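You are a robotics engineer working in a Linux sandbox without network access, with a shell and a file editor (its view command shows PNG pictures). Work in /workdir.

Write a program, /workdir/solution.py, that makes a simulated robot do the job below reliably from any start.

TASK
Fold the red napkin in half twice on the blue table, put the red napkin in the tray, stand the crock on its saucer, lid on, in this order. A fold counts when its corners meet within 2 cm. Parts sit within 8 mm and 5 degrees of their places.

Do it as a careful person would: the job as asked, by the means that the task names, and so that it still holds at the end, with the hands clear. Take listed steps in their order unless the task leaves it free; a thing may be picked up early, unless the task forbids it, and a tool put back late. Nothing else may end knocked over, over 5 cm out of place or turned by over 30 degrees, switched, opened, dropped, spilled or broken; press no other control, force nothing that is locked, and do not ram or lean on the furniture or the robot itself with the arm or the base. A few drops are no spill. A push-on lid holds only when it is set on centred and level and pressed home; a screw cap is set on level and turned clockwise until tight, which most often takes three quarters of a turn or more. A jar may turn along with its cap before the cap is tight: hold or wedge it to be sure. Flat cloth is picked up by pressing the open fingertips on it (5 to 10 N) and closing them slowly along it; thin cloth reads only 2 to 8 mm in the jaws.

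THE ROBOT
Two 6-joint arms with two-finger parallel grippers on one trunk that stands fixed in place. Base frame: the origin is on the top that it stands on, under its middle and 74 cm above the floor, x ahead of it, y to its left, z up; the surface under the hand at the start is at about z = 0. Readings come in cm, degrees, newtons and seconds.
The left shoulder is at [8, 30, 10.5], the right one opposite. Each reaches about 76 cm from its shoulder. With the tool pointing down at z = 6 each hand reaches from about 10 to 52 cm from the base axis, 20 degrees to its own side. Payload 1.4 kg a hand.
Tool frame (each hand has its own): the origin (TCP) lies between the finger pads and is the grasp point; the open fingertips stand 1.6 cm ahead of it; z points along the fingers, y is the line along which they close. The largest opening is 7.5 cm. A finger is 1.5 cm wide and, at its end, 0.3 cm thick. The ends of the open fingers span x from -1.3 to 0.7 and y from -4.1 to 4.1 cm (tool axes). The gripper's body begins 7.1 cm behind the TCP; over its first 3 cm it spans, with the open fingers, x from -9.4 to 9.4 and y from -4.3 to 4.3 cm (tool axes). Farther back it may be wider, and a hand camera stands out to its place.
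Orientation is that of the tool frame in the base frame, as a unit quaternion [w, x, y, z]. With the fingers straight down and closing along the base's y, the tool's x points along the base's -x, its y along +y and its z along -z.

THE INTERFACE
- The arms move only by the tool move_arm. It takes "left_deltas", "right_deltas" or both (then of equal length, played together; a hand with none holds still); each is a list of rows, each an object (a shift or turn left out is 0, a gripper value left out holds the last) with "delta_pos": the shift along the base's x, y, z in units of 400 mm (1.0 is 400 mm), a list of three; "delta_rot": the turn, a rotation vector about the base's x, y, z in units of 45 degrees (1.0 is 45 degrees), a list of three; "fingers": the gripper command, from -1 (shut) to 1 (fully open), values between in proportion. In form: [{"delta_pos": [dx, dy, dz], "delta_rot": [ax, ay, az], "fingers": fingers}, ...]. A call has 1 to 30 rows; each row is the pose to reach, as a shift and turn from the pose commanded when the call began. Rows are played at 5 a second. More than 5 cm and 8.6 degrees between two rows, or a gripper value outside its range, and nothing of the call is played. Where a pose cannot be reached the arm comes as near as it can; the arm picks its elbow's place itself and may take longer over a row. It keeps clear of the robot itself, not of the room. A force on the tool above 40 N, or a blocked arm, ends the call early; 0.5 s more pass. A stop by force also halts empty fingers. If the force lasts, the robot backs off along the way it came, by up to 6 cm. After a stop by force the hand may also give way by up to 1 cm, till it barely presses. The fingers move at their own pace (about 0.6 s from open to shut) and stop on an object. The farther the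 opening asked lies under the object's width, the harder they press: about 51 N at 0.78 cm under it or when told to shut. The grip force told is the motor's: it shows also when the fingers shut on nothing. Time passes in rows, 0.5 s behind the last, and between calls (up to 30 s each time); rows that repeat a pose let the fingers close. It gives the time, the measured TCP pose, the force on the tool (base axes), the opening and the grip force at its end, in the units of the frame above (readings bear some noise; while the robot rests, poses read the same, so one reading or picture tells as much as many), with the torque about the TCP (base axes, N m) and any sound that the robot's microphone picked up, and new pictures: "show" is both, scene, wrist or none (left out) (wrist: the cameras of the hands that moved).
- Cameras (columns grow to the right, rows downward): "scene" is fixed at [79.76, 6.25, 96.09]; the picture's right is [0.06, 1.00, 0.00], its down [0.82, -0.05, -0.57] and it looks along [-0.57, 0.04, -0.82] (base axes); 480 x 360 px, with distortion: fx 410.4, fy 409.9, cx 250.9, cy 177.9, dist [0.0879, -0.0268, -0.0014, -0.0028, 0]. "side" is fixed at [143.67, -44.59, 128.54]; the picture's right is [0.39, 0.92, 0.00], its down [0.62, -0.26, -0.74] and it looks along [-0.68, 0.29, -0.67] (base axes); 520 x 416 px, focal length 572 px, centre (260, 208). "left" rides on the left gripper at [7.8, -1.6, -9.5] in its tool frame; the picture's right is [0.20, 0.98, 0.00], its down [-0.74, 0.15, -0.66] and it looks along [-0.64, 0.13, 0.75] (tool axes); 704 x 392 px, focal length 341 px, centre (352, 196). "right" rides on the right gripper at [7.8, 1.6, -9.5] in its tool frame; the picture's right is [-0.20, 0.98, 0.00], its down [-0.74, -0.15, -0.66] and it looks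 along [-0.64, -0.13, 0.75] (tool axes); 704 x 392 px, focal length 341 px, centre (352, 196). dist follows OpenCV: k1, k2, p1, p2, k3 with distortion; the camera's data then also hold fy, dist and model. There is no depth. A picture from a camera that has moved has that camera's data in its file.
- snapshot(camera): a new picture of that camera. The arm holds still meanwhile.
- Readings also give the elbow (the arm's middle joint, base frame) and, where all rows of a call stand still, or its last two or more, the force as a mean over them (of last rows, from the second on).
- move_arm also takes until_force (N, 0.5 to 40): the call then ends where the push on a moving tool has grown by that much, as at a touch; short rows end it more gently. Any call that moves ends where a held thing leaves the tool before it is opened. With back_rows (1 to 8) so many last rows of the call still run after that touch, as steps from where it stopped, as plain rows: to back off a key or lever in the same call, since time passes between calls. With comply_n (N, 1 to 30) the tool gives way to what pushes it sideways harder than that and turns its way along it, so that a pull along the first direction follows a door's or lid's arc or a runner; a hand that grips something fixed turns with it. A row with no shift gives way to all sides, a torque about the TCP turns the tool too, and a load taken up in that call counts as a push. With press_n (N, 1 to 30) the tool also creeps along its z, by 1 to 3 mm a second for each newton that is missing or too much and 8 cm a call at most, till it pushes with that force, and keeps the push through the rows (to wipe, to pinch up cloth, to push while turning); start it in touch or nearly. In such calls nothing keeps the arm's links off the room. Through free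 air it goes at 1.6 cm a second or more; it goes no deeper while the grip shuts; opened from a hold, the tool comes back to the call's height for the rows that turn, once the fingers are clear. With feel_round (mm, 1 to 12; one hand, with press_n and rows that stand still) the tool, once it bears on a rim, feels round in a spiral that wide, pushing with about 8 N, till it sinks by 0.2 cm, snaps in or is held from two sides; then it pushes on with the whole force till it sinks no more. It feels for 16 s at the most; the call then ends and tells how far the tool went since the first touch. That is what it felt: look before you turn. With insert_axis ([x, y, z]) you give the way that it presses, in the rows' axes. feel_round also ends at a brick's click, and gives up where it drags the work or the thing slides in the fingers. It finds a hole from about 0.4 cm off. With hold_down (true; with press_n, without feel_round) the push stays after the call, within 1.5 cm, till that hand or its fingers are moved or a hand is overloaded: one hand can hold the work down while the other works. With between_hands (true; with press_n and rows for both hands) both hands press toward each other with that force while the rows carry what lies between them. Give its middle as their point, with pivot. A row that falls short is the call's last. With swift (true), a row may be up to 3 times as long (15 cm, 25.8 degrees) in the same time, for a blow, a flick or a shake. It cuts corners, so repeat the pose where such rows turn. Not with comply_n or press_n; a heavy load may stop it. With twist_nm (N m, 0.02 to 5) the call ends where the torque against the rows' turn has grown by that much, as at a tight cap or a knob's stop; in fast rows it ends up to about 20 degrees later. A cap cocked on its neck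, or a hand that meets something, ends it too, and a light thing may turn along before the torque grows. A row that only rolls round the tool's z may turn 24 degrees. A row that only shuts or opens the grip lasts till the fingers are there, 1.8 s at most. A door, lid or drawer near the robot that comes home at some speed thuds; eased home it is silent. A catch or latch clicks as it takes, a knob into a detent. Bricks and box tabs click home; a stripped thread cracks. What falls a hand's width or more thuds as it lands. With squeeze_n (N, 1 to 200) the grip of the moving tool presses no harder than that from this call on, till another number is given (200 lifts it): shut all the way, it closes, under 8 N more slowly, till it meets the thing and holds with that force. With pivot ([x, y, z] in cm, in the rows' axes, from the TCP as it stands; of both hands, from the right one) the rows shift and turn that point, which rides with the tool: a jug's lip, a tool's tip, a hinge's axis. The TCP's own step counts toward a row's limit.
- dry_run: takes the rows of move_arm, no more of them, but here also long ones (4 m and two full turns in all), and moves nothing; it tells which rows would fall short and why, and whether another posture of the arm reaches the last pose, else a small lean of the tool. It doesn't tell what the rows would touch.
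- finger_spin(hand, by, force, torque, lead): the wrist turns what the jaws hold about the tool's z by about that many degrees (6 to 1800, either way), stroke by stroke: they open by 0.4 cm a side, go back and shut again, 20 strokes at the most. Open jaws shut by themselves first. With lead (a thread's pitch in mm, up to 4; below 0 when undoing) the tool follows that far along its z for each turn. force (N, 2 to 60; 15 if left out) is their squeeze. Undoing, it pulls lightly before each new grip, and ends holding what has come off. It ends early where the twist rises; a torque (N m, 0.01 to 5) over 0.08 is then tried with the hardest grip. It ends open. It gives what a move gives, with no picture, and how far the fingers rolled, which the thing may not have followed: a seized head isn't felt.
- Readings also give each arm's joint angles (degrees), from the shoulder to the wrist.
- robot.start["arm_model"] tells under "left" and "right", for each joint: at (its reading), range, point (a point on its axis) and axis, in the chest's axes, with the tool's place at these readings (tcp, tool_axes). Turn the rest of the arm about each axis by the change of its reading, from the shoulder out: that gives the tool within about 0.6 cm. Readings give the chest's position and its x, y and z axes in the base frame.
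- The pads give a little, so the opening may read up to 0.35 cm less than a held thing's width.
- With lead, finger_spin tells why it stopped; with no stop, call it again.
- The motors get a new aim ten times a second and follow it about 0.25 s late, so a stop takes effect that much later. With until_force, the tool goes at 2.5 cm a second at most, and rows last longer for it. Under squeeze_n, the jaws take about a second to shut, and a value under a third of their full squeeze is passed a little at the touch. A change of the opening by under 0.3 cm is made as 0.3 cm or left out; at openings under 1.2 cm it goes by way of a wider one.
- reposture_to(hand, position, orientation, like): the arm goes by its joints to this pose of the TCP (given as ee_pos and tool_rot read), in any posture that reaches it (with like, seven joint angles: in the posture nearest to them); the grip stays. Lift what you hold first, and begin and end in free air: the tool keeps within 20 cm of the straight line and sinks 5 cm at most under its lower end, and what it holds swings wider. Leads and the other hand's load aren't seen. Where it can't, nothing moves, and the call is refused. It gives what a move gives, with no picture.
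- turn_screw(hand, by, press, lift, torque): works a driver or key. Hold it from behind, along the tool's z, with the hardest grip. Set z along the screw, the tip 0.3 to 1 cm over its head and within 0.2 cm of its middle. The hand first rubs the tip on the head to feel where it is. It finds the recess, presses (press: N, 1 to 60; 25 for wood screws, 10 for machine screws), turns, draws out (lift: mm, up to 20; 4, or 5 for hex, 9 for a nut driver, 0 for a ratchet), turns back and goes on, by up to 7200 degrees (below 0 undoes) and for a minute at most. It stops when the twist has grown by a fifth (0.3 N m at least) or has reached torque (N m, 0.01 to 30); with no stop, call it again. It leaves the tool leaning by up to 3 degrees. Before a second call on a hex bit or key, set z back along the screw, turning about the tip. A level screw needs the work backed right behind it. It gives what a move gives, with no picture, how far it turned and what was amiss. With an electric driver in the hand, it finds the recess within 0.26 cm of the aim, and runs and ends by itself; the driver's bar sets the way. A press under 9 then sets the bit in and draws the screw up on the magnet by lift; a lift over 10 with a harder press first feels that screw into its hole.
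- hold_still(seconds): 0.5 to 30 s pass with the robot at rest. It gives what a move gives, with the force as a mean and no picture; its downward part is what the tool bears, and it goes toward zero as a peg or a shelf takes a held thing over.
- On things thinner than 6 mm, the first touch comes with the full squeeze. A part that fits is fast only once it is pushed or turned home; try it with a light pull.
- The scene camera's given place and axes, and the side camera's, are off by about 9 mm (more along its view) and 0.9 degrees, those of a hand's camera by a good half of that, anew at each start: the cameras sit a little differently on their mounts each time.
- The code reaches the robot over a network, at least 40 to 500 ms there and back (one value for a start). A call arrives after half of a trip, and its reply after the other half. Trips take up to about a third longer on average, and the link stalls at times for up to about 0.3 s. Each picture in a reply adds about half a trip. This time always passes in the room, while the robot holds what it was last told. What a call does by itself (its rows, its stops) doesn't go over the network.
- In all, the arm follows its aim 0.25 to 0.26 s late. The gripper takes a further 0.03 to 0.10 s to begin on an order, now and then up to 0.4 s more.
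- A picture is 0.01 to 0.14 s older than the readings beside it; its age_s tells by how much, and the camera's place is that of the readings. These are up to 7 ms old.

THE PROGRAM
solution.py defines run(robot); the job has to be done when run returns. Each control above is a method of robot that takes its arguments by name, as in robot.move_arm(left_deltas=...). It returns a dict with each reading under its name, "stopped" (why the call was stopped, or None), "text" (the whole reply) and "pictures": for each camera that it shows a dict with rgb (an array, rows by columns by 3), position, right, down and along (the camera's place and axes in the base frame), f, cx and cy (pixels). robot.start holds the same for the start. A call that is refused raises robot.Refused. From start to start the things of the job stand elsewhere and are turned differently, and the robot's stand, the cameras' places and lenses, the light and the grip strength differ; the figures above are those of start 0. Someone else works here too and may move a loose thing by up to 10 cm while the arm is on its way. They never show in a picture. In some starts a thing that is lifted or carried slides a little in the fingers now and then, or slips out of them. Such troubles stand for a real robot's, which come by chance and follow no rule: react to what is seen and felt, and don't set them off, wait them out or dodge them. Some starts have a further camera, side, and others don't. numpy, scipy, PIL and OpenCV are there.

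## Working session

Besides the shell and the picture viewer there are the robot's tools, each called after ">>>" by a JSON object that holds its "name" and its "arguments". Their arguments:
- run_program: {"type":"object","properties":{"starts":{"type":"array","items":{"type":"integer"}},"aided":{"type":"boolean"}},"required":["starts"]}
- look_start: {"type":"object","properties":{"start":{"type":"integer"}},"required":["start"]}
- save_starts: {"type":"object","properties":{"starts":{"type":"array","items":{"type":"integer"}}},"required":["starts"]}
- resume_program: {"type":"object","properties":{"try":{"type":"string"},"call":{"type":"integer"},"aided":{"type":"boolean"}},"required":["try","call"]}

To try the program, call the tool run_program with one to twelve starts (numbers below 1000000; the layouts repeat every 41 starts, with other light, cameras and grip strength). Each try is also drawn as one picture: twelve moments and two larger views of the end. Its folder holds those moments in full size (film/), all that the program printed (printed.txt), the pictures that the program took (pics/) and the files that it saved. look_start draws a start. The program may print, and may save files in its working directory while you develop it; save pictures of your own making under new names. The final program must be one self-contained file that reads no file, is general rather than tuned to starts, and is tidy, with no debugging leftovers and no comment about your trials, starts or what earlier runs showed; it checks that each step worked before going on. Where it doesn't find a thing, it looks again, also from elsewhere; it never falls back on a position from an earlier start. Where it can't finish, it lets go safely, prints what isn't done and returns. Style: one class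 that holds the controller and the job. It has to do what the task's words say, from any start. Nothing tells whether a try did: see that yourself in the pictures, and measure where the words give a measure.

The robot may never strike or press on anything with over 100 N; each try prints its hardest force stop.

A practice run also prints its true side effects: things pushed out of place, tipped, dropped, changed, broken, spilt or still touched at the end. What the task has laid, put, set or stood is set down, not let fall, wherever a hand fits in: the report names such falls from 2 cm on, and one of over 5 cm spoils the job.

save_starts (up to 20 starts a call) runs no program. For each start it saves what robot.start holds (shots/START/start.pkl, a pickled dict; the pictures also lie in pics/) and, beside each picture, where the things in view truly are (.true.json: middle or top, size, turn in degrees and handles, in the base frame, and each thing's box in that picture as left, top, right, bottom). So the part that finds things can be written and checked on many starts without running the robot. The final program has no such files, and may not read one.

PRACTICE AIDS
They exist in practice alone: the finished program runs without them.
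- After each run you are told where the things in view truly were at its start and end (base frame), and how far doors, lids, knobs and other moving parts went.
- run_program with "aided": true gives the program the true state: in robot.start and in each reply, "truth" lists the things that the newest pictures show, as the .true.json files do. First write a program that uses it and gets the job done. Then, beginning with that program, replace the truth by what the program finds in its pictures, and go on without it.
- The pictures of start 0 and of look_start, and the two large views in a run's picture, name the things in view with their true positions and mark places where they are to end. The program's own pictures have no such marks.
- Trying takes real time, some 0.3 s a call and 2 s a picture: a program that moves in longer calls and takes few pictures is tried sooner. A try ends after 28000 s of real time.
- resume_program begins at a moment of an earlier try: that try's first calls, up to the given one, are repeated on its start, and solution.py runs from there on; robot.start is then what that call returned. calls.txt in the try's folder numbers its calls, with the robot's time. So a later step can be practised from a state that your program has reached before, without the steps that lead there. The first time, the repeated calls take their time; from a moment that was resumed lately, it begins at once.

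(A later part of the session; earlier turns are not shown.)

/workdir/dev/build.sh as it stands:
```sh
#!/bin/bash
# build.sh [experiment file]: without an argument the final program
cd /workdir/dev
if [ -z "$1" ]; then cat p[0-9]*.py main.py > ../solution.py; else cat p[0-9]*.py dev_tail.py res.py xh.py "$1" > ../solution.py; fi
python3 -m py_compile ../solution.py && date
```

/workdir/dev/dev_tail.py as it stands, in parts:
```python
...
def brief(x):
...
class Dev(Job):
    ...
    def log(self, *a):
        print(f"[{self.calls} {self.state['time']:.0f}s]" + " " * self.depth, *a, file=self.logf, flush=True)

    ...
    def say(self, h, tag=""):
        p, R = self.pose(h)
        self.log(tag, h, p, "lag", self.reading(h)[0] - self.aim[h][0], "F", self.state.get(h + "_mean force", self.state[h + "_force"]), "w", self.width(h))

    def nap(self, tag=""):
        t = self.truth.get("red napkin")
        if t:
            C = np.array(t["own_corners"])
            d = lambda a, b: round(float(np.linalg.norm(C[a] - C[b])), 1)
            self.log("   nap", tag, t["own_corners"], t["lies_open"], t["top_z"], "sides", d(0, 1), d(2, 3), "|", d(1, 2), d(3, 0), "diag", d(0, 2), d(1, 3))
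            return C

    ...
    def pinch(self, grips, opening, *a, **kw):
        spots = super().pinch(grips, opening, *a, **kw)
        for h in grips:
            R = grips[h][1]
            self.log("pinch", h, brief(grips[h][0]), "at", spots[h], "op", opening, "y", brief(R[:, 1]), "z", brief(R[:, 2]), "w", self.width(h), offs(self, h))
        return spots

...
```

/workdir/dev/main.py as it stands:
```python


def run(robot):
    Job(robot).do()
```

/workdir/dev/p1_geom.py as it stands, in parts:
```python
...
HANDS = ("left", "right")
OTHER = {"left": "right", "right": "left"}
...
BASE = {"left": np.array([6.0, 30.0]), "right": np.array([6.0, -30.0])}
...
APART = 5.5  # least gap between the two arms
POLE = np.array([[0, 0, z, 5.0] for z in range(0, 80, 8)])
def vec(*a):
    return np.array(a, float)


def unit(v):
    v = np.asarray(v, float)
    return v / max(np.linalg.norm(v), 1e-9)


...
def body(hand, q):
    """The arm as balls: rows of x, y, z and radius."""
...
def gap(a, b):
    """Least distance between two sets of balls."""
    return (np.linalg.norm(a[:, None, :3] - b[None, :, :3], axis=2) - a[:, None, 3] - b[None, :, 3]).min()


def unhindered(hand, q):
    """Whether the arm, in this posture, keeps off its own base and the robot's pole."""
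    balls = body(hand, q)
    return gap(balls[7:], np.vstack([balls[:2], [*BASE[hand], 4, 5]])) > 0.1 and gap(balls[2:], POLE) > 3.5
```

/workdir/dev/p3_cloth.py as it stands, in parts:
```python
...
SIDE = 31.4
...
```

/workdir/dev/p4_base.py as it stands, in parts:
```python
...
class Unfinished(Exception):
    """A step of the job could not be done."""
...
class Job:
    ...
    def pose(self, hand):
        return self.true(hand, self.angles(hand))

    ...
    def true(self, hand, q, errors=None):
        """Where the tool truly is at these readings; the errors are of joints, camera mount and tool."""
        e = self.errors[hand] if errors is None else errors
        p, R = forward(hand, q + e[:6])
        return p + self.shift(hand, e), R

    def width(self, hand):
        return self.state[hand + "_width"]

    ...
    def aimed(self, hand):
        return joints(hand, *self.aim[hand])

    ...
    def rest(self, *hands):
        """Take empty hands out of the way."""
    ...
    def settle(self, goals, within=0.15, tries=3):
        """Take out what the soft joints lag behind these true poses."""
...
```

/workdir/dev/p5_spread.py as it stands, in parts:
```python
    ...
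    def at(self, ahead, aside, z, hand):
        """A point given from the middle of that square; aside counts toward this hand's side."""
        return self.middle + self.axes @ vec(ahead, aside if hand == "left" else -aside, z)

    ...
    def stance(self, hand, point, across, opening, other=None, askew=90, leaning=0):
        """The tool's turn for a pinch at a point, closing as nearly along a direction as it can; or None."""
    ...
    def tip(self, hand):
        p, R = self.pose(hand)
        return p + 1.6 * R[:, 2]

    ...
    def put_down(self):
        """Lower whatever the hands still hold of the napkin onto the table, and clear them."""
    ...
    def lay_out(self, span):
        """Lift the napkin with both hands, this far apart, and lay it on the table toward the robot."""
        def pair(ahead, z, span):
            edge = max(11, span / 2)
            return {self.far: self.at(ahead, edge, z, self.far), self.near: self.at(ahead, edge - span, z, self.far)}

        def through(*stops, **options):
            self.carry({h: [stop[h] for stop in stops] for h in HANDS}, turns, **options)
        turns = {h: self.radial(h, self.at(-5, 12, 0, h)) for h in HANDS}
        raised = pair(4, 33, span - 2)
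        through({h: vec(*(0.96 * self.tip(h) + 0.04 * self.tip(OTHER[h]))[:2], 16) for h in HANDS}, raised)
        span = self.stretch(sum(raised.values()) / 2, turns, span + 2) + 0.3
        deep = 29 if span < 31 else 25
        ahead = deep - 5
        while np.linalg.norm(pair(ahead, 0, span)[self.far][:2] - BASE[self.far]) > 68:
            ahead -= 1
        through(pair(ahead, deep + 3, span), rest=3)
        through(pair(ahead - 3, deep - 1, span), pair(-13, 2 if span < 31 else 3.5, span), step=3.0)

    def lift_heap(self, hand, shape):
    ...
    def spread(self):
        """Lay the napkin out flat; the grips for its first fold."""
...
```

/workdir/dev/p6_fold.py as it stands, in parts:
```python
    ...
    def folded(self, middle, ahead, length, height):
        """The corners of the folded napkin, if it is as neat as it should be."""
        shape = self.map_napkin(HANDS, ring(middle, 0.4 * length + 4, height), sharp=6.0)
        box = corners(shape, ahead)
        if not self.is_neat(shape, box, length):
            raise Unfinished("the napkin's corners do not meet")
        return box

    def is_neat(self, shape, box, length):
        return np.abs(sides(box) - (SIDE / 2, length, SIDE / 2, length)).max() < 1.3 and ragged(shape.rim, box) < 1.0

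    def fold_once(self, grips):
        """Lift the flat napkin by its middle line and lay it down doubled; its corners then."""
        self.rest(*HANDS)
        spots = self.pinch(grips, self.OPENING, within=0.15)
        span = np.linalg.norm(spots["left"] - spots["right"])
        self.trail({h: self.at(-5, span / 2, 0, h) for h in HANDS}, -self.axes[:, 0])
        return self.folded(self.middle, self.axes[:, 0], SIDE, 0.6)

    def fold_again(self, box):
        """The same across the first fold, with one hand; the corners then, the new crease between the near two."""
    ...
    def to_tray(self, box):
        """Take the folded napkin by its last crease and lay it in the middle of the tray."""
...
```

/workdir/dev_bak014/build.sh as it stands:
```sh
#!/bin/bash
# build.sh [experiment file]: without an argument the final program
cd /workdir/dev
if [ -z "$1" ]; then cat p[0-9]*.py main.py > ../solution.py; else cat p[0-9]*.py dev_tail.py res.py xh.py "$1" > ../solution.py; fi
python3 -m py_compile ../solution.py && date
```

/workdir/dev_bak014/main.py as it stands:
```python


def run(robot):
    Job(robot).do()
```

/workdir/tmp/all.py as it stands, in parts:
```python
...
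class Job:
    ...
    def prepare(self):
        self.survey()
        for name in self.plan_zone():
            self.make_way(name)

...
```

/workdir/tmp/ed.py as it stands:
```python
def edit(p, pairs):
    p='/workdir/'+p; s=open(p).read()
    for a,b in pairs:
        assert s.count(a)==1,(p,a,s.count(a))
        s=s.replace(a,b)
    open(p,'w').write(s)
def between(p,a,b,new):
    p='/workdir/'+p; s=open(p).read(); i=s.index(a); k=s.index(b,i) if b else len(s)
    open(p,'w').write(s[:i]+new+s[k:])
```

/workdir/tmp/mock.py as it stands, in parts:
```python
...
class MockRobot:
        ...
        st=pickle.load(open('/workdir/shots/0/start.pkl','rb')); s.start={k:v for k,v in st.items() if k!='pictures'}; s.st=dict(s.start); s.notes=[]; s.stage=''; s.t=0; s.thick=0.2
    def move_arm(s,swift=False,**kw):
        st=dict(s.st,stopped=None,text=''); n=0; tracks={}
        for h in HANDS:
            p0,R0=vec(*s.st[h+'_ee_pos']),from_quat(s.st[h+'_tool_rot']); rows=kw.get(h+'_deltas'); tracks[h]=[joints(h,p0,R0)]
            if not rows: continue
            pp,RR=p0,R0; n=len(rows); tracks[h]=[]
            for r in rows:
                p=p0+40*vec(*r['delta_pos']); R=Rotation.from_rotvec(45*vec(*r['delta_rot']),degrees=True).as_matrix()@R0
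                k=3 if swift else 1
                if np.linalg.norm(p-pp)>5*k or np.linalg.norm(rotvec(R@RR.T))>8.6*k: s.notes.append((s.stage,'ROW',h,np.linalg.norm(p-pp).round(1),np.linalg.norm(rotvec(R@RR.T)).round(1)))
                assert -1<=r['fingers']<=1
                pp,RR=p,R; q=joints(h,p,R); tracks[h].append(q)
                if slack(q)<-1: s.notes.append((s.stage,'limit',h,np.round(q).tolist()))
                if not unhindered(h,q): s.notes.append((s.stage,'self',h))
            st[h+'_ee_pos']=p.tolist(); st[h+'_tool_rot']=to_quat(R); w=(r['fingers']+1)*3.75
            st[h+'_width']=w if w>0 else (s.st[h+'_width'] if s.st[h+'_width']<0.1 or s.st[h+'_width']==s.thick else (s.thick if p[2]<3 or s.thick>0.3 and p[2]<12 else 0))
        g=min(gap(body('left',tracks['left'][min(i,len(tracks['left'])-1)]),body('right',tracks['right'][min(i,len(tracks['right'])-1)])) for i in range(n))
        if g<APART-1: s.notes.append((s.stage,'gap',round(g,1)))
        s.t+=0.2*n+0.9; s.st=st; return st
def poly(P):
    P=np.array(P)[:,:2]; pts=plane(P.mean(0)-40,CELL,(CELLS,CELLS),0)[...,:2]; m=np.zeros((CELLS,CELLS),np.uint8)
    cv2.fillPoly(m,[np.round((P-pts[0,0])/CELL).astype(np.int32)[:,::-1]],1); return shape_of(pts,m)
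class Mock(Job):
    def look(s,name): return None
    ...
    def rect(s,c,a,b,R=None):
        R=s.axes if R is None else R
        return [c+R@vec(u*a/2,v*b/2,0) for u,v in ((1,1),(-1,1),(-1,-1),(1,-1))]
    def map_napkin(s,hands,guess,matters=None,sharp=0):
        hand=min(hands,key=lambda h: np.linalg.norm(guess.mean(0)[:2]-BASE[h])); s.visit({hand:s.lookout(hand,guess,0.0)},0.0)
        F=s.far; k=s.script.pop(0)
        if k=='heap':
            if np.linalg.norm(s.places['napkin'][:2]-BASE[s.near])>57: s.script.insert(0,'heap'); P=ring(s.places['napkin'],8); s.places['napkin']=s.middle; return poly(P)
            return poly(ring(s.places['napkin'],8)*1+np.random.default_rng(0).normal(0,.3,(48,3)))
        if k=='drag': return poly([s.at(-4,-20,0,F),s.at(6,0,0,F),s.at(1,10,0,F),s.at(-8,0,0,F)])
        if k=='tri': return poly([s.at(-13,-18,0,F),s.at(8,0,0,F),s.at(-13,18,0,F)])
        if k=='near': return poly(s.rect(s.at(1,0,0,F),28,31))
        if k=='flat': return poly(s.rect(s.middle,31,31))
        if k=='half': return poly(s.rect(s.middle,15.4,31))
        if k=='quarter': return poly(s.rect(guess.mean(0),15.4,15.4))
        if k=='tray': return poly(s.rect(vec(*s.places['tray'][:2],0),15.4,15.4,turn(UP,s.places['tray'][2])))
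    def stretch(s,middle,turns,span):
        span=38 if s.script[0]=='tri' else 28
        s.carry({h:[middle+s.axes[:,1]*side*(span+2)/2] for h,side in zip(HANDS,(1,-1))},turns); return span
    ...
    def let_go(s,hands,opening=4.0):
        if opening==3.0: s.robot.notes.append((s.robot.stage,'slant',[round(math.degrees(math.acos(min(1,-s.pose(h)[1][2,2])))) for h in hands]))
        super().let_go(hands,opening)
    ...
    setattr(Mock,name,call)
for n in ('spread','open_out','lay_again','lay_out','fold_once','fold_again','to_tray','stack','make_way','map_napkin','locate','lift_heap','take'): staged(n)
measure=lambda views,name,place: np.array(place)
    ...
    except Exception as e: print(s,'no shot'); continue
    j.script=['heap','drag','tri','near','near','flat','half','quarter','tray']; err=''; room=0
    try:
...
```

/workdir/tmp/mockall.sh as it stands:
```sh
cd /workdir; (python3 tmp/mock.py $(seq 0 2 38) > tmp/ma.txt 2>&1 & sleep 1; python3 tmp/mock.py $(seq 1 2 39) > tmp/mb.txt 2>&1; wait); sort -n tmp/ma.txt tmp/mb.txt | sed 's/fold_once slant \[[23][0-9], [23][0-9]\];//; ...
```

```bash
cd /workdir; cat > dev/x9.py <<'E'


def fold_end(j, box):
    hand = j.near
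    j.rest(j.far)
    a, b = (box[0] + box[1]) / 2, (box[2] + box[3]) / 2
    tray = j.places["tray"][:2]
    if np.linalg.norm(a - tray) < np.linalg.norm(b - tray):
        a, b = b, a
    for a, b in ((a, b), (b, a)):
        way = unit(b - a)
        R = j.stance(hand, a + 2.6 * way, way, 4.5, askew=10)
        if R is not None and j.stance(hand, b - 4 * way, way, 4.5, askew=10) is not None:
            break
    else:
        raise Unfinished("end out of reach")
    spot = j.pinch({hand: (a + 2.6 * way, R)}, 4.5, within=0.15)[hand]
    goal = b - 2.6 * way
    arc = ((0.15, 7), (0.4, 12), (0.65, 11), (0.9, 4.5), (1, 1.8))
    path = [vec(*(spot[:2] + (goal - spot[:2]) * s), z) for s, z in arc]
    j.carry({hand: path}, {hand: R}, step=2.2)
    j.settle({hand: (path[-1] - 1.6 * j.pose(hand)[1][:, 2], j.true(hand, j.aimed(hand))[1])}, tries=2)
    j.look(hand)
    j.let_go([hand], 3.0)
    return j.folded(vec(*(0.75 * b + 0.25 * a), 0), vec(*way, 0), SIDE / 2, 1.0)


def meet(j):
    C = np.array(j.truth["red napkin"]["own_corners"])
    D = np.linalg.norm(C[:, None] - C[None], axis=2)
    return round(min(max(D[0, 1], D[2, 3]), max(D[1, 2], D[3, 0])), 1), round(D.max(), 1)


def experiment(j):
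    k = int(os.getcwd().split("start")[-1]) // 41
    j.is_neat = lambda *a: j.log("neat", Job.is_neat(j, *a)) or True
    j.EVEN = 1.35
    carry, mapper = j.carry, j.map_napkin

    def spy_carry(ways, turns, step=4.0, rest=0):
        carry(ways, turns, step, rest)
        if j.folding:
            j.look("scene"); j.nap("carry " + brief({h: j.tip(h) for h in ways}) + f" w {[j.width(h) for h in ways]}")

    def spy_map(*a, **kw):
        if j.state["time"] > 500 and not j.folding:
            raise TimeoutError()
        return mapper(*a, **kw)
    j.carry, j.map_napkin, j.folding = spy_carry, spy_map, False
    j.prepare()
    j.adrift.add("right")
    j.rest("right"); j.say("right", "reposture")
    while j.state["time"] < 440:
        try:
            j.folding = False
            grips = j.spread()
            j.OPENING, j.SLANT, end = (3.0, 4.5)[k % 2], (15, 35)[k // 2 % 2], k % 3 == 0
            k += 1
            j.log("variant", j.OPENING, j.SLANT, end)
            j.folding = True
            box = j.fold_once(grips)
            j.log("FOLD1", meet(j))
            if meet(j)[0] > 6:
                continue
            box = fold_end(j, box) if end else j.fold_again(box)
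            j.log("FOLD2", meet(j))
            if meet(j)[1] > 8:
                continue
            j.to_tray(box)
            j.log("TRAY", meet(j), j.truth["red napkin"]["centre"], j.truth["tray"]["centre"])
        except TimeoutError:
            break
        except Exception:
            j.log(traceback.format_exc()[-500:])
            j.put_down()
    j.put_down()
E
cat > tmp/t.py <<'E'
exec(open('/workdir/tmp/ed.py').read())
edit('tmp/mock.py',[
("'lay_again',","'draw_out',"),
("span=38 if s.script[0]=='tri' else 28","span=33 if s.script[0]=='tri' else 22"),
("['heap','drag','tri','near','near','flat','half','quarter','tray']","['heap','drag','tri','near','skew','near','flat','half','quarter','tray']"),
("        if k=='flat':","        if k=='skew': return poly(s.rect(s.at(1,0,0,F),28,28))\n        if k=='flat':"),
("    def move_arm(s,","    def reposture_to(s,**kw): return s.st\n    def move_arm(s,"),
])
E
python3 tmp/t.py; dev/build.sh x9.py; time bash tmp/mockall.sh
```

```text
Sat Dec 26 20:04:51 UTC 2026
0 [37.5 11.5] 0 l room 3.7 t 263 cpu 3 crock (right,-1,0,0,0); lid (right,-1,0,-60,-80);
1 [ 32.5 -27.5] 5 r room 3.6 t 266 cpu 3 lay_out gap 0.1; open_out self left; crock (right,-1,25,-40,-40); lid (right,-1,35,-40,-20);
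2 [32.5 12. ] 0 l room 3.8 t 261 cpu 3 open_out self left; crock (right,-1,0,0,0); lid (right,-1,0,-60,-80);
3 [33. 9.5] 0 l room 2.9 t 262 cpu 2 open_out self left; crock (right,-1,0,0,0); lid (right,-1,0,-80,-80);
4 [33. 9.] -5 l room 1.8 t 262 cpu 2 crock (right,-1,0,20,0); stack self right; lid (right,-1,0,0,0);
5 [37. 13.5] 0 l room 4.1 t 263 cpu 3 crock (right,-1,0,-20,-20); lid (right,-1,10,0,0);
6 [31. 30.] -5 l room 3.5 t 287 cpu 7 lid (left,-1,15,-40,-40); make_way self left; lay_out self right; lay_out gap -1.1; crock (left,1,0,0,80); lid (left,-1,15,0,0);
7 [38.5 16.5] 0 l room 0.9 t 259 cpu 3 crock (right,-1,0,-40,-40); lid (right,-1,15,-40,-40);
8 [ 31.5 -27.5] 5 r room 3.6 t 264 cpu 3 lay_out gap -0.2; open_out self left; crock (right,-1,25,-20,-20); lid (right,-1,15,0,0);
9 [37.5 0. ] 0 l room 4.0 t 258 cpu 3 crock (right,-1,0,0,0); lid (right,-1,10,-20,-20);
10 [ 33. -21.] 0 r room 3.4 t 267 cpu 3 lay_out gap 2.9; open_out self right; fold_once self left; crock (right,-1,0,-80,-80); lid (right,-1,0,-80,-80);
11 [38. 0.] 0 l room 3.5 t 257 cpu 3 crock (right,-1,0,0,0); lid (right,-1,0,-40,-100);
12 [38.5 12. ] 0 l room 0.1 t 266 cpu 3 crock (right,-1,0,0,0); lid (right,-1,10,-20,-20);
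13 [38.5 13.5] 0 l room 2.8 t 265 cpu 3 crock (right,-1,0,-20,-20); lid (right,-1,20,40,0);
14 [32.5 21.5] 0 l room 3.8 t 302 cpu 5 lid (left,-1,0,0,0); take gap 3.1; lay_out gap 2.8; open_out self left; fold_once self right; fold_once gap 4.0; crock (right,-1,0,0,0); lid (left,-1,25,-40,-20);
15 [33.5 9. ] 0 l room 2.9 t 259 cpu 3 open_out self left; crock (right,-1,0,20,0); stack self right; lid (right,-1,0,-20,-20);
16 [32. -1.] 0 r room 3.2 t 259 cpu 3 fold_again slant [16]; crock (right,-1,0,0,0); lid (right,-1,0,-80,-80);
17 [ 32.5 -15.5] 0 r room 3.9 t 322 cpu 6 crock (right,-1,0,-60,-60); open_out self right; crock (right,-1,20,20,-40); lid (left,-1,5,0,0);
18 [ 35. -18.5] 0 r room 0.6 t 268 cpu 5 lay_out gap 4.4; crock (right,-1,0,0,0); lid (right,-1,0,0,0);
19 [30. 16.5] 0 l room 0.9 t 263 cpu 5 open_out self left; fold_once slant [19,30]; crock (right,-1,0,20,0); stack self right; lid (right,-1,0,-40,-60);
20 [29.5 29. ] -5 l room 1.6 t 266 cpu 6 lay_out gap -1.6; open_out self right; open_out gap 3.4; crock (left,1,0,60,0); stack self left; lid (left,-1,0,20,100);
21 [32. 1.] 0 l room 1.2 t 258 cpu 3 crock (right,-1,0,0,0); lid (right,-1,0,-40,-40);
22 [33. 9.] 0 l room 3.3 t 259 cpu 3 open_out self left; crock (right,-1,0,0,0); lid (right,-1,0,-80,-100);
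23 [35. 11.] 0 l room 1.4 t 262 cpu 3 crock (right,-1,0,0,0); lid (right,-1,0,-60,-60);
24 [ 32.5 -21.5] 0 r room 3.9 t 269 cpu 3 lay_out gap 2.8; open_out self right; fold_once self left; fold_once gap 4.0; crock (right,-1,0,-60,-60); lid (right,-1,15,-40,-40);
25 [29. 7.] 0 l room 2.2 t 259 cpu 3 open_out self left; crock (right,-1,0,0,0); lid (right,-1,0,-40,-40);
26 [37. 3.5] 0 l room 3.8 t 257 cpu 3 crock (right,-1,0,0,0); lid (right,-1,0,-80,-80);
27 [34. 9.5] 0 l room 2.4 t 262 cpu 3 open_out self left; crock (right,-1,0,20,0); stack self right; lid (right,-1,0,-60,-80);
28 [35.5 1. ] 0 l room 4.0 t 259 cpu 3 crock (right,-1,0,0,-20); lid (right,-1,10,-40,-40);
29 [33.5 -9. ] 0 r room 2.8 t 292 cpu 3 open_out self right; crock (left,1,35,-20,-20); stack gap 3.5; lid (left,-1,0,-80,-80);
30 [36.5 0. ] 0 l room 4.0 t 256 cpu 3 crock (right,-1,0,-20,-20); lid (right,-1,10,-40,-40);
31 [ 33. -27.5] 5 r room 3.6 t 262 cpu 3 lay_out gap 0.2; open_out self left; crock (right,-1,0,-40,-40); lid (right,-1,10,-40,-40);
32 [ 39. -19.] 5 r room 0.7 t 298 cpu 5 lay_out gap 2.9; crock (left,1,0,40,60); stack gap 3.6; lid (left,-1,15,-40,-40);
33 [34. 10.] 0 l room 2.4 t 269 cpu 3 open_out self left; crock (right,-1,0,0,-20); lid (right,-1,10,0,0);
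34 [39.5 -4.5] 0 r room 1.9 t 258 cpu 3 crock (right,-1,0,0,0); lid (right,-1,0,-40,-40);
35 [ 32.5 -21.5] 0 r room 3.8 t 267 cpu 3 lay_out gap 2.8; open_out self right; fold_once self left; fold_once gap 4.0; crock (right,-1,0,-20,-20); lid (right,-1,10,-40,-40);
36 [33.5 9. ] 0 l room 3.1 t 258 cpu 3 open_out self left; crock (right,-1,0,0,0); lid (right,-1,0,-80,-80);
37 [36.5 18. ] -5 l room 3.4 t 265 cpu 3 lay_out gap 3.4; crock (right,-1,0,-40,-40); lid (right,-1,15,0,0);
38 [30. 33.5] 0 l room 3.6 t 262 cpu 5 lay_out self right; lay_out gap 0.1; map_napkin gap 4.4; open_out gap 4.4; open_out self right; crock (right,-1,15,-20,-20); lid (left,-1,10,0,0); stack self left;
39 [39. 5.] 0 l room 2.3 t 254 cpu 3 crock (right,-1,0,-40,-40); lid (right,-1,10,-20,-20);
real	1m13.018s
user	2m15.977s
sys	0m0.434s
```

```bash
cd /workdir; cat > tmp/t.py <<'E'
exec(open('/workdir/tmp/ed.py').read())
edit('tmp/mock.py',[
("        if g<APART-1: s.notes.append((s.stage,'gap',round(g,1)))","""        if g<3: s.notes.append((s.stage,'gap',round(g,1)))
        if g<3 and os.environ.get('V'):
            for i in range(n):
                q=[tracks[h][min(i,len(tracks[h])-1)] for h in HANDS]; a,b=body('left',q[0]),body('right',q[1]); D=np.linalg.norm(a[:,None,:3]-b[None,:,:3],axis=2)-a[:,None,3]-b[None,:,3]
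                if D.min()==g: print(s.stage,i,n,round(g,1),np.unravel_index(D.argmin(),D.shape),a[-1,:3].round(),b[-1,:3].round(),np.round(q[0]),np.round(q[1]))"""),
("if not unhindered(h,q): s.notes","if gap(body(h,q)[7:],np.vstack([body(h,q)[:2],[*BASE[h],4,5]]))<-0.3 or gap(body(h,q)[2:],POLE)<3: s.notes"),
])
E
python3 tmp/t.py; V=1 python3 tmp/mock.py 6 1 20 38 | sed 's/np.int64//g' | cut -c1-200
```

```text
lay_out 10 18 -1.1 ((9), (7)) [33. 27. 17.] [18. 15. 16.] [ -5.  -4.  98.  74.   9. -42.] [74. 38. 44. 77. -1.  6.]
6 [31. 30.] -5 l room 3.5 t 287 cpu 7  lid (left, -1, 15, -40, -40); lay_out gap -1.1; fold_once slant [31, 33]; fold_again slant [30]; to_tray slant [31]; crock (left, 1, 0, 0, 80); lid (left, -1, 15
lay_out 10 17 0.1 ((7), (9)) [ 19. -12.  18.] [ 34. -25.  18.] [-73.  36.  43.  81.   2.  -6.] [10. -1. 91. 75. -9. 33.]
1 [ 32.5 -27.5] 5 r room 3.6 t 266 cpu 3  lay_out gap 0.1; open_out self left; fold_once slant [30, 31]; fold_again slant [30]; to_tray slant [31]; crock (right, -1, 25, -40, -40); lid (right, -1, 35,
lay_out 11 18 -1.6 ((9), (7)) [31. 26. 18.] [19. 14. 18.] [ -8.  -7.  97.  76.  10. -38.] [74. 39. 38. 82. -1.  4.]
20 [29.5 29. ] -5 l room 1.6 t 266 cpu 5  lay_out gap -1.6; open_out self right; fold_once slant [31, 32]; fold_again slant [30]; to_tray slant [31]; crock (left, 1, 0, 60, 0); stack self left; lid (l
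lay_out 10 18 0.1 ((9), (7)) [32. 31. 16.] [19. 17. 16.] [  3.  -6. 101.  74.   8. -44.] [75. 35. 52. 65. -1.  5.]
38 [30.  33.5] 0 l room 3.6 t 262 cpu 6  lay_out gap 0.1; fold_once slant [31, 36]; fold_again slant [30]; to_tray slant [31]; crock (right, -1, 15, -20, -20); lid (left, -1, 10, 0, 0); stack self lef
```

```bash
cd /workdir; cat > tmp/t.py <<'E'
exec(open('/workdir/tmp/ed.py').read())
edit('dev/p5_spread.py',[
('''        through({h: vec(*(0.96 * self.tip(h) + 0.04 * self.tip(OTHER[h]))[:2], 16) for h in HANDS}, raised)
''','''        self.carry({h: [vec(*(0.96 * self.tip(h) + 0.04 * self.tip(OTHER[h]))[:2], 16)] for h in HANDS},
                   {h: self.pose(h)[1] for h in HANDS})
        through(raised)
'''),
('''        ahead = deep - 5
        while np.linalg.norm(pair(ahead, 0, span)[self.far][:2] - BASE[self.far]) > 68:
            ahead -= 1
        through(pair(ahead, deep + 3, span), rest=3)
        through(pair(ahead - 3, deep - 1, span), pair(-13, 2 if span < 31 else 3.5, span), step=3.0)
''','''        first, last = deep - 5, -13
        while np.linalg.norm(pair(first, 0, span)[self.far][:2] - BASE[self.far]) > 68:
            first -= 1
        while np.linalg.norm(pair(last, 0, span)[self.near][:2] - BASE[self.near]) < 19 and last < -10:
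            last += 1
        through(pair(first, deep + 3, span), rest=3)
        through(pair(first - 3, deep - 1, span), pair(last, 2 if span < 31 else 3.5, span), step=3.0)
'''),
])
E
python3 tmp/t.py; bash tmp/mockall.sh | sed 's/\(crock\|lid\) ([^)]*);//g' | grep "self\|gap\|UNF\|ROW\|limit"
```

```text
4 [33. 9.] -5 l room 1.8 t 264 cpu 3  stack self right; 
6 [31. 30.] -5 l room 3.5 t 295 cpu 7  lay_out gap 0.4; open_out self right;  
15 [33.5 9. ] 0 l room 2.9 t 260 cpu 3  stack self right; 
20 [29.5 29. ] -5 l room 1.6 t 276 cpu 5 open_out self right;  stack self left; 
25 [29. 7.] 0 l room 2.2 t 261 cpu 3 open_out self left;  
38 [30. 33.5] 0 l room 3.6 t 261 cpu 6 lay_out gap 1.4;   stack self left;
```

```bash
cd /workdir; dev/build.sh x9.py
```

```text
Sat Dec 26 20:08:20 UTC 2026
```

>>> {"name": "run_program", "arguments": {"starts": [0,43,85,128,173,216,259,309,329,375,429,480], "aided": true}}

```text
start 0: the program ran to its end; ended at 444 s after 269 calls; force stops 0; side effects: none; picture: runs/015_start0/film.png
truly, at the start (base frame, cm): red napkin middle [37.9, 9.1, 2.0], its own corners [[44.2, 6.7, 0.1], [40.2, 15.4, 0.1], [29.0, 13.9, 0.2], [40.5, 4.3, 2.8]], 18% lying open; blue table top [19.5, 10.0, 0.0], turned 90.0 degrees; tray tray top [38.0, 45.0, 0.6], turned 90.0 degrees; saucer middle [38.6, -16.1, 0.8], turned 8.0 degrees; soup crock middle [27.6, -35.5, 3.3], turned 54.0 degrees; crock lid middle [14.9, -9.9, 2.0], turned -35.0 degrees; tray middle [38.0, 45.0, 1.1], turned 90.0 degrees
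truly, at the end (base frame, cm): red napkin middle [35.9, 10.2, 0.3], its own corners [[50.5, -4.8, 0.1], [31.0, -4.2, 0.8], [29.6, 23.3, 0.2], [47.8, 25.2, 1.0]], 77% lying open; blue table top [19.5, 10.0, 0.0], turned 90.0 degrees; tray tray top [38.0, 45.0, 0.6], turned 90.0 degrees; saucer middle [38.6, -16.1, 0.8], turned 8.0 degrees; soup crock middle [27.6, -35.5, 3.3], turned 54.0 degrees; crock lid middle [14.9, -9.9, 2.0], turned -35.0 degrees; tray middle [38.0, 45.0, 1.1], turned 90.0 degrees

start 43: the program ran to its end; ended at 513 s after 300 calls; force stops 0; side effects: none; picture: runs/015_start43/film.png
truly, at the start (base frame, cm): red napkin middle [26.7, 14.2, 2.0], its own corners [[33.9, 12.5, 1.0], [28.5, 19.7, 0.1], [17.6, 17.6, 0.1], [30.0, 8.6, 0.7]], 18% lying open; blue table top [14.5, 10.0, 0.0], turned 90.0 degrees; tray tray top [33.0, 45.0, 0.6], turned 90.0 degrees; saucer middle [38.4, -15.5, 0.8], turned 77.0 degrees; soup crock middle [30.6, -33.6, 3.3], turned 150.0 degrees; crock lid middle [13.8, -12.3, 2.0], turned -91.0 degrees; tray middle [33.0, 45.0, 1.1], turned 90.0 degrees
truly, at the end (base frame, cm): red napkin middle [31.6, 17.6, 1.7], its own corners [[31.9, 2.8, 0.1], [36.7, 19.1, 0.4], [26.9, 26.2, 0.1], [36.3, 14.2, 0.2]], 21% lying open; blue table top [14.5, 10.0, 0.0], turned 90.0 degrees; tray tray top [33.0, 45.0, 0.6], turned 90.0 degrees; saucer middle [38.4, -15.5, 0.8], turned 77.0 degrees; soup crock middle [30.6, -33.6, 3.3], turned 150.0 degrees; crock lid middle [13.8, -12.3, 2.0], turned -91.0 degrees; tray middle [33.0, 45.0, 1.1], turned 90.0 degrees

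start 85: the program ran to its end; ended at 529 s after 276 calls; force stops 0; side effects: none; picture: runs/015_start85/film.png
truly, at the start (base frame, cm): red napkin middle [27.0, 7.0, 2.0], its own corners [[31.6, 2.1, 0.3], [31.0, 10.8, 0.1], [20.2, 15.2, 0.1], [25.7, 4.0, 5.0]], 19% lying open; blue table top [14.5, 5.0, 0.0], turned 90.0 degrees; tray tray top [33.0, 40.0, 0.6], turned 90.0 degrees; saucer middle [41.0, -21.2, 0.8], turned -86.0 degrees; soup crock middle [23.4, -40.0, 3.3], turned 66.0 degrees; crock lid middle [20.0, -14.6, 2.0], turned 133.0 degrees; tray middle [33.0, 40.0, 1.1], turned 90.0 degrees
truly, at the end (base frame, cm): red napkin middle [25.6, 6.6, 0.8], its own corners [[26.7, -8.7, 0.1], [40.6, 7.5, 1.0], [25.6, 22.4, 0.5], [35.0, 6.3, 1.0]], 47% lying open; blue table top [14.5, 5.0, 0.0], turned 90.0 degrees; tray tray top [33.0, 40.0, 0.6], turned 90.0 degrees; saucer middle [41.0, -21.2, 0.8], turned -86.0 degrees; soup crock middle [23.4, -40.0, 3.3], turned 66.0 degrees; crock lid middle [20.0, -14.6, 2.0], turned 133.0 degrees; tray middle [33.0, 40.0, 1.1], turned 90.0 degrees

start 128: the program ran to its end; ended at 489 s after 313 calls; force stops 0; side effects: none; picture: runs/015_start128/film.png
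truly, at the start (base frame, cm): red napkin middle [26.1, 16.1, 2.2], its own corners [[32.9, 12.7, 0.1], [28.5, 21.2, 0.1], [17.0, 20.6, 0.1], [26.4, 9.6, 0.5]], 19% lying open; blue table top [19.5, 15.0, 0.0], turned 90.0 degrees; tray tray top [38.0, 50.0, 0.6], turned 90.0 degrees; saucer middle [46.5, -22.5, 0.8], turned 110.0 degrees; soup crock middle [24.8, -24.3, 3.3], turned 168.0 degrees; crock lid middle [15.5, -9.5, 2.0], turned -3.0 degrees; tray middle [38.0, 50.0, 1.1], turned 90.0 degrees
truly, at the end (base frame, cm): red napkin middle [35.4, 12.6, 0.3], its own corners [[52.9, 1.5, 0.5], [30.7, 3.0, 1.2], [29.8, 21.3, 0.2], [46.5, 29.9, 0.6]], 78% lying open; blue table top [19.5, 15.0, 0.0], turned 90.0 degrees; tray tray top [38.0, 50.0, 0.6], turned 90.0 degrees; saucer middle [46.5, -22.5, 0.8], turned 110.0 degrees; soup crock middle [24.8, -24.3, 3.3], turned 168.0 degrees; crock lid middle [15.5, -9.5, 2.0], turned -3.0 degrees; tray middle [38.0, 50.0, 1.1], turned 90.0 degrees

start 173: the program ran to its end; ended at 525 s after 338 calls; force stops 0; side effects: none; picture: runs/015_start173/film.png
truly, at the start (base frame, cm): red napkin middle [28.8, 6.2, 2.5], its own corners [[34.9, 3.1, 0.1], [31.0, 11.3, 0.1], [20.3, 11.7, 0.1], [30.8, 0.3, 2.5]], 17% lying open; blue table top [19.5, 0.0, 0.0], turned 90.0 degrees; tray tray top [38.0, 35.0, 0.6], turned 90.0 degrees; saucer middle [45.0, -30.6, 0.8], turned 159.0 degrees; soup crock middle [22.5, -43.8, 3.3], turned -8.0 degrees; crock lid middle [12.5, -11.4, 2.0], turned 81.0 degrees; tray middle [38.0, 35.0, 1.1], turned 90.0 degrees
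truly, at the end (base frame, cm): red napkin middle [27.6, -2.2, 1.1], its own corners [[30.3, 17.4, 0.2], [32.4, 1.6, 0.1], [23.6, -14.8, 0.1], [35.1, -2.9, 0.1]], 29% lying open; blue table top [19.5, 0.0, 0.0], turned 90.0 degrees; tray tray top [38.0, 35.0, 0.6], turned 90.0 degrees; saucer middle [45.0, -30.6, 0.8], turned 159.0 degrees; soup crock middle [22.5, -43.8, 3.3], turned -8.0 degrees; crock lid middle [10.5, -6.6, 2.0], turned 80.0 degrees; tray middle [38.0, 35.0, 1.1], turned 90.0 degrees

start 216: the program ran to its end; ended at 498 s after 336 calls; force stops 0; side effects: none; picture: runs/015_start216/film.png
truly, at the start (base frame, cm): red napkin middle [35.2, 2.9, 1.9], its own corners [[43.6, 0.9, 0.2], [38.9, 8.4, 0.1], [27.0, 9.9, 0.1], [36.2, -3.7, 0.1]], 19% lying open; blue table top [19.5, 0.0, 0.0], turned 90.0 degrees; tray tray top [38.0, 35.0, 0.6], turned 90.0 degrees; saucer middle [43.8, -29.4, 0.8], turned 123.0 degrees; soup crock middle [23.9, -35.6, 3.3], turned -11.0 degrees; crock lid middle [13.5, -5.7, 2.0], turned 173.0 degrees; tray middle [38.0, 35.0, 1.1], turned 90.0 degrees
truly, at the end (base frame, cm): red napkin middle [37.3, -2.1, 1.7], its own corners [[38.4, -13.7, 0.1], [31.1, -0.1, 0.1], [46.0, -5.8, 0.2], [38.9, -10.0, 2.0]], 23% lying open; blue table top [19.5, 0.0, 0.0], turned 90.0 degrees; tray tray top [38.0, 35.0, 0.6], turned 90.0 degrees; saucer middle [43.8, -29.4, 0.8], turned 123.0 degrees; soup crock middle [23.9, -35.6, 3.3], turned -11.0 degrees; crock lid middle [13.5, -5.7, 2.0], turned 173.0 degrees; tray middle [38.0, 35.0, 1.1], turned 90.0 degrees

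start 259: the program ran to its end; ended at 527 s after 304 calls; force stops 0; side effects: none; picture: runs/015_start259/film.png
truly, at the start (base frame, cm): red napkin middle [33.0, 18.3, 2.1], its own corners [[40.5, 15.8, 0.1], [35.8, 22.6, 0.1], [25.2, 24.5, 0.1], [34.9, 10.7, 0.1]], 19% lying open; blue table top [19.5, 15.0, 0.0], turned 90.0 degrees; tray tray top [38.0, 50.0, 0.6], turned 90.0 degrees; saucer middle [42.8, -11.9, 0.8], turned -134.0 degrees; soup crock middle [22.8, -19.0, 3.3], turned 174.0 degrees; crock lid middle [14.5, 5.0, 2.0], turned 46.0 degrees; tray middle [38.0, 50.0, 1.1], turned 90.0 degrees
truly, at the end (base frame, cm): red napkin middle [26.2, 13.1, 1.3], its own corners [[24.4, -3.7, 0.1], [29.1, 13.2, 0.1], [26.7, 33.9, 0.3], [25.9, 14.0, 0.9]], 23% lying open; blue table top [19.5, 15.0, 0.0], turned 90.0 degrees; tray tray top [38.0, 50.0, 0.6], turned 90.0 degrees; saucer middle [42.8, -11.9, 0.8], turned -134.0 degrees; soup crock middle [22.8, -19.0, 3.3], turned 174.0 degrees; crock lid middle [14.5, 5.0, 2.0], turned 46.0 degrees; tray middle [38.0, 50.0, 1.1], turned 90.0 degrees

start 309: the program ran to its end; ended at 520 s after 295 calls; force stops 0; side effects: none; picture: runs/015_start309/film.png
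truly, at the start (base frame, cm): red napkin middle [23.5, 9.1, 2.2], its own corners [[31.4, 7.3, 0.2], [25.5, 14.6, 0.1], [14.1, 13.6, 0.1], [24.4, 2.9, 0.9]], 18% lying open; blue table top [14.5, 5.0, 0.0], turned 90.0 degrees; tray tray top [33.0, 40.0, 0.6], turned 90.0 degrees; saucer middle [41.3, -17.7, 0.8], turned -14.0 degrees; soup crock middle [36.2, -35.7, 3.3], turned -10.0 degrees; crock lid middle [12.6, -13.8, 2.0], turned -51.0 degrees; tray middle [33.0, 40.0, 1.1], turned 90.0 degrees
truly, at the end (base frame, cm): red napkin middle [28.7, 21.7, 1.4], its own corners [[24.2, 19.1, 1.1], [35.6, 22.6, 0.9], [23.5, 9.0, 0.3], [33.5, 13.8, 0.1]], 24% lying open; blue table top [14.5, 5.0, 0.0], turned 90.0 degrees; tray tray top [33.0, 40.0, 0.6], turned 90.0 degrees; saucer middle [41.3, -17.7, 0.8], turned -14.0 degrees; soup crock middle [36.2, -35.7, 3.3], turned -10.0 degrees; crock lid middle [12.6, -13.8, 2.0], turned -51.0 degrees; tray middle [33.0, 40.0, 1.1], turned 90.0 degrees

start 329: the program ran to its end; ended at 512 s after 315 calls; force stops 0; side effects: none; picture: runs/015_start329/film.png
truly, at the start (base frame, cm): red napkin middle [27.8, -27.8, 1.6], its own corners [[36.4, -27.3, 1.4], [28.4, -21.0, 0.1], [17.4, -26.3, 0.2], [25.6, -43.5, 0.1]], 28% lying open; blue table top [19.5, -30.0, 0.0], turned 90.0 degrees; tray tray top [38.0, 5.0, 0.6], turned 90.0 degrees; saucer middle [40.2, -73.2, 0.8], turned 6.0 degrees; soup crock middle [24.0, -77.4, 3.3], turned 18.0 degrees; crock lid middle [11.2, -50.1, 2.0], turned 45.0 degrees; tray middle [38.0, 5.0, 1.1], turned 90.0 degrees
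truly, at the end (base frame, cm): red napkin middle [22.2, -26.4, 0.8], its own corners [[20.4, -19.1, 0.1], [23.0, -45.8, 0.6], [25.5, -23.9, 0.1], [36.2, -15.4, 0.7]], 38% lying open; blue table top [19.5, -30.0, 0.0], turned 90.0 degrees; tray tray top [38.0, 5.0, 0.6], turned 90.0 degrees; saucer middle [40.2, -73.2, 0.8], turned 6.0 degrees; soup crock middle [24.0, -77.4, 3.3], turned 18.0 degrees; crock lid middle [11.2, -50.1, 2.0], turned 45.0 degrees; tray middle [38.0, 5.0, 1.1], turned 90.0 degrees

start 375: the program ran to its end; ended at 506 s after 326 calls; force stops 0; side effects: none; picture: runs/015_start375/film.png
truly, at the start (base frame, cm): red napkin middle [21.5, 37.1, 1.9], its own corners [[28.8, 32.8, 0.7], [26.2, 41.5, 0.1], [16.8, 45.3, 0.1], [18.5, 28.9, 0.1]], 20% lying open; blue table top [14.5, 35.0, 0.0], turned 90.0 degrees; tray tray top [33.0, 70.0, 0.6], turned 90.0 degrees; saucer middle [42.6, 2.8, 0.8], turned -134.0 degrees; soup crock middle [18.5, -1.3, 3.3], turned 119.0 degrees; crock lid middle [17.0, 17.7, 2.0], turned 47.0 degrees; tray middle [33.0, 70.0, 1.1], turned 90.0 degrees
truly, at the end (base frame, cm): red napkin middle [30.0, 42.5, 1.2], its own corners [[31.4, 43.3, 1.5], [40.0, 43.1, 0.1], [36.8, 43.3, 0.2], [28.8, 47.0, 0.1]], 21% lying open; blue table top [14.5, 35.0, 0.0], turned 90.0 degrees; tray tray top [33.0, 70.0, 0.6], turned 90.0 degrees; saucer middle [42.6, 2.8, 0.8], turned -134.0 degrees; soup crock middle [18.5, -1.3, 3.3], turned 119.0 degrees; crock lid middle [30.7, -7.5, 2.0], turned -1.0 degrees

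start 429: the program ran to its end; ended at 452 s after 284 calls; force stops 1, the hardest at 42 N; side effects: tray napkin on the floor; picture: runs/015_start429/film.png
truly, at the start (base frame, cm): red napkin middle [16.9, 12.7, 1.6], its own corners [[25.2, 13.6, 0.9], [18.1, 19.8, 0.1], [6.8, 13.2, 0.1], [13.2, -1.8, 0.1]], 25% lying open; blue table top [9.5, 10.0, 0.0], turned 90.0 degrees; tray tray top [28.0, 45.0, 0.6], turned 90.0 degrees; saucer middle [32.0, -7.4, 0.8], turned -77.0 degrees; soup crock middle [20.7, -34.2, 3.3], turned -33.0 degrees; crock lid middle [8.0, -13.1, 2.0], turned 152.0 degrees; tray middle [28.0, 45.0, 1.1], turned 90.0 degrees
truly, at the end (base frame, cm): red napkin middle [54.0, -49.4, -72.2], its own corners [[43.4, -50.8, -73.8], [49.9, -50.3, -72.2], [67.1, -37.6, -73.9], [47.5, -54.1, -73.9]], 27% lying open; blue table top [9.5, 10.0, 0.0], turned 90.0 degrees; tray tray top [28.0, 45.0, 0.6], turned 90.0 degrees; saucer middle [31.9, -7.4, 0.8], turned -77.0 degrees; soup crock middle [20.7, -34.2, 3.3], turned -33.0 degrees; crock lid middle [8.0, -13.1, 2.0], turned 152.0 degrees; tray middle [28.0, 45.0, 1.1], turned 90.0 degrees

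start 480: the program ran to its end; ended at 535 s after 354 calls; force stops 0; side effects: none; picture: runs/015_start480/film.png
truly, at the start (base frame, cm): red napkin middle [22.0, 38.1, 2.4], its own corners [[29.4, 37.5, 0.4], [22.9, 43.3, 0.1], [11.9, 41.9, 0.1], [25.4, 33.3, 0.1]], 18% lying open; blue table top [14.5, 35.0, 0.0], turned 90.0 degrees; tray tray top [33.0, 70.0, 0.6], turned 90.0 degrees; saucer middle [39.2, 17.8, 0.8], turned 2.0 degrees; soup crock middle [9.7, -10.1, 3.3], turned 91.0 degrees; crock lid middle [19.3, 14.8, 2.0], turned -178.0 degrees; tray middle [33.0, 70.0, 1.1], turned 90.0 degrees
truly, at the end (base frame, cm): red napkin middle [33.4, -14.7, 1.4], its own corners [[34.6, 3.7, 0.1], [30.3, -12.1, 0.1], [28.7, -24.5, 0.9], [37.9, -9.8, 0.6]], 29% lying open; blue table top [14.5, 35.0, 0.0], turned 90.0 degrees; tray tray top [33.0, 70.0, 0.6], turned 90.0 degrees; saucer middle [39.2, 17.8, 0.8], turned 2.0 degrees; soup crock middle [9.7, -10.1, 3.3], turned 91.0 degrees; crock lid middle [19.3, 14.8, 2.0], turned -178.0 degrees
```

```bash
cd /workdir; grep -h "FOLD\|TRAY\|variant" runs/015_start*/log.txt | head -40; grep -c "X " runs/015_start*/log.txt; grep -h " X " runs/015_start*/log.txt | sed 's/.* X //' | sort | uniq -c; grep -h reposture runs/015_start*/log.txt | head -5; rm -f tmp/m.png; python3 tmp/maps.py 015 110 16 0 43 85 128 173 216 259 309 329 375 429 480
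```

```text
[204 333s] variant 3.0 15 True
[256 416s] variant 4.5 15 False
[286 426s] variant 4.5 15 False
[312 462s] FOLD1 (np.float64(1.8), np.float64(31.9))
[334 495s] FOLD2 (np.float64(15.4), np.float64(16.0))
[111 169s] variant 4.5 15 False
[126 200s] variant 3.0 35 False
[143 235s] variant 4.5 35 True
runs/015_start0/log.txt:4
runs/015_start128/log.txt:2
runs/015_start173/log.txt:0
runs/015_start216/log.txt:6
runs/015_start259/log.txt:2
runs/015_start309/log.txt:0
runs/015_start329/log.txt:2
runs/015_start375/log.txt:12
runs/015_start429/log.txt:23
runs/015_start43/log.txt:3
runs/015_start480/log.txt:3
runs/015_start85/log.txt:0
      6 draw_out the napkin could not be pinched
      3 draw_out the napkin is not to be seen
      5 fold_once the napkin slipped out of the fingers
      3 lay_out the napkin slipped out of the fingers
      3 open_out a hand did not get to the napkin
      3 open_out the napkin could not be pinched
      3 open_out the napkin slipped out of the fingers
      3 spread a hand did not get to the napkin
     10 spread the napkin could not be pinched
     15 spread the napkin is not to be seen
      3 spread the napkin slipped out of the fingers
[23 33s] reposture right [ 30.38 -38.65  37.01] lag [ 0.2  -0.09 -0.07] F [1.3, 1.0, 0.5] w 7.5
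[23 30s] reposture right [ 29.98 -39.17  38.27] lag [ 0.2  -0.05 -0.11] F [-0.1, 1.4, -9.0] w 7.5
[23 28s] reposture right [ 30.8  -38.24  35.43] lag [ 0.21 -0.09 -0.08] F [0.1, 2.0, -4.6] w 7.51
[23 28s] reposture right [ 30.37 -38.89  37.72] lag [ 0.21 -0.15  0.12] F [1.5, 0.8, 2.4] w 7.49
[23 35s] reposture right [ 30.96 -38.16  36.16] lag [ 0.4   0.12 -0.17] F [0.4, 0.0, -0.5] w 7.5
```

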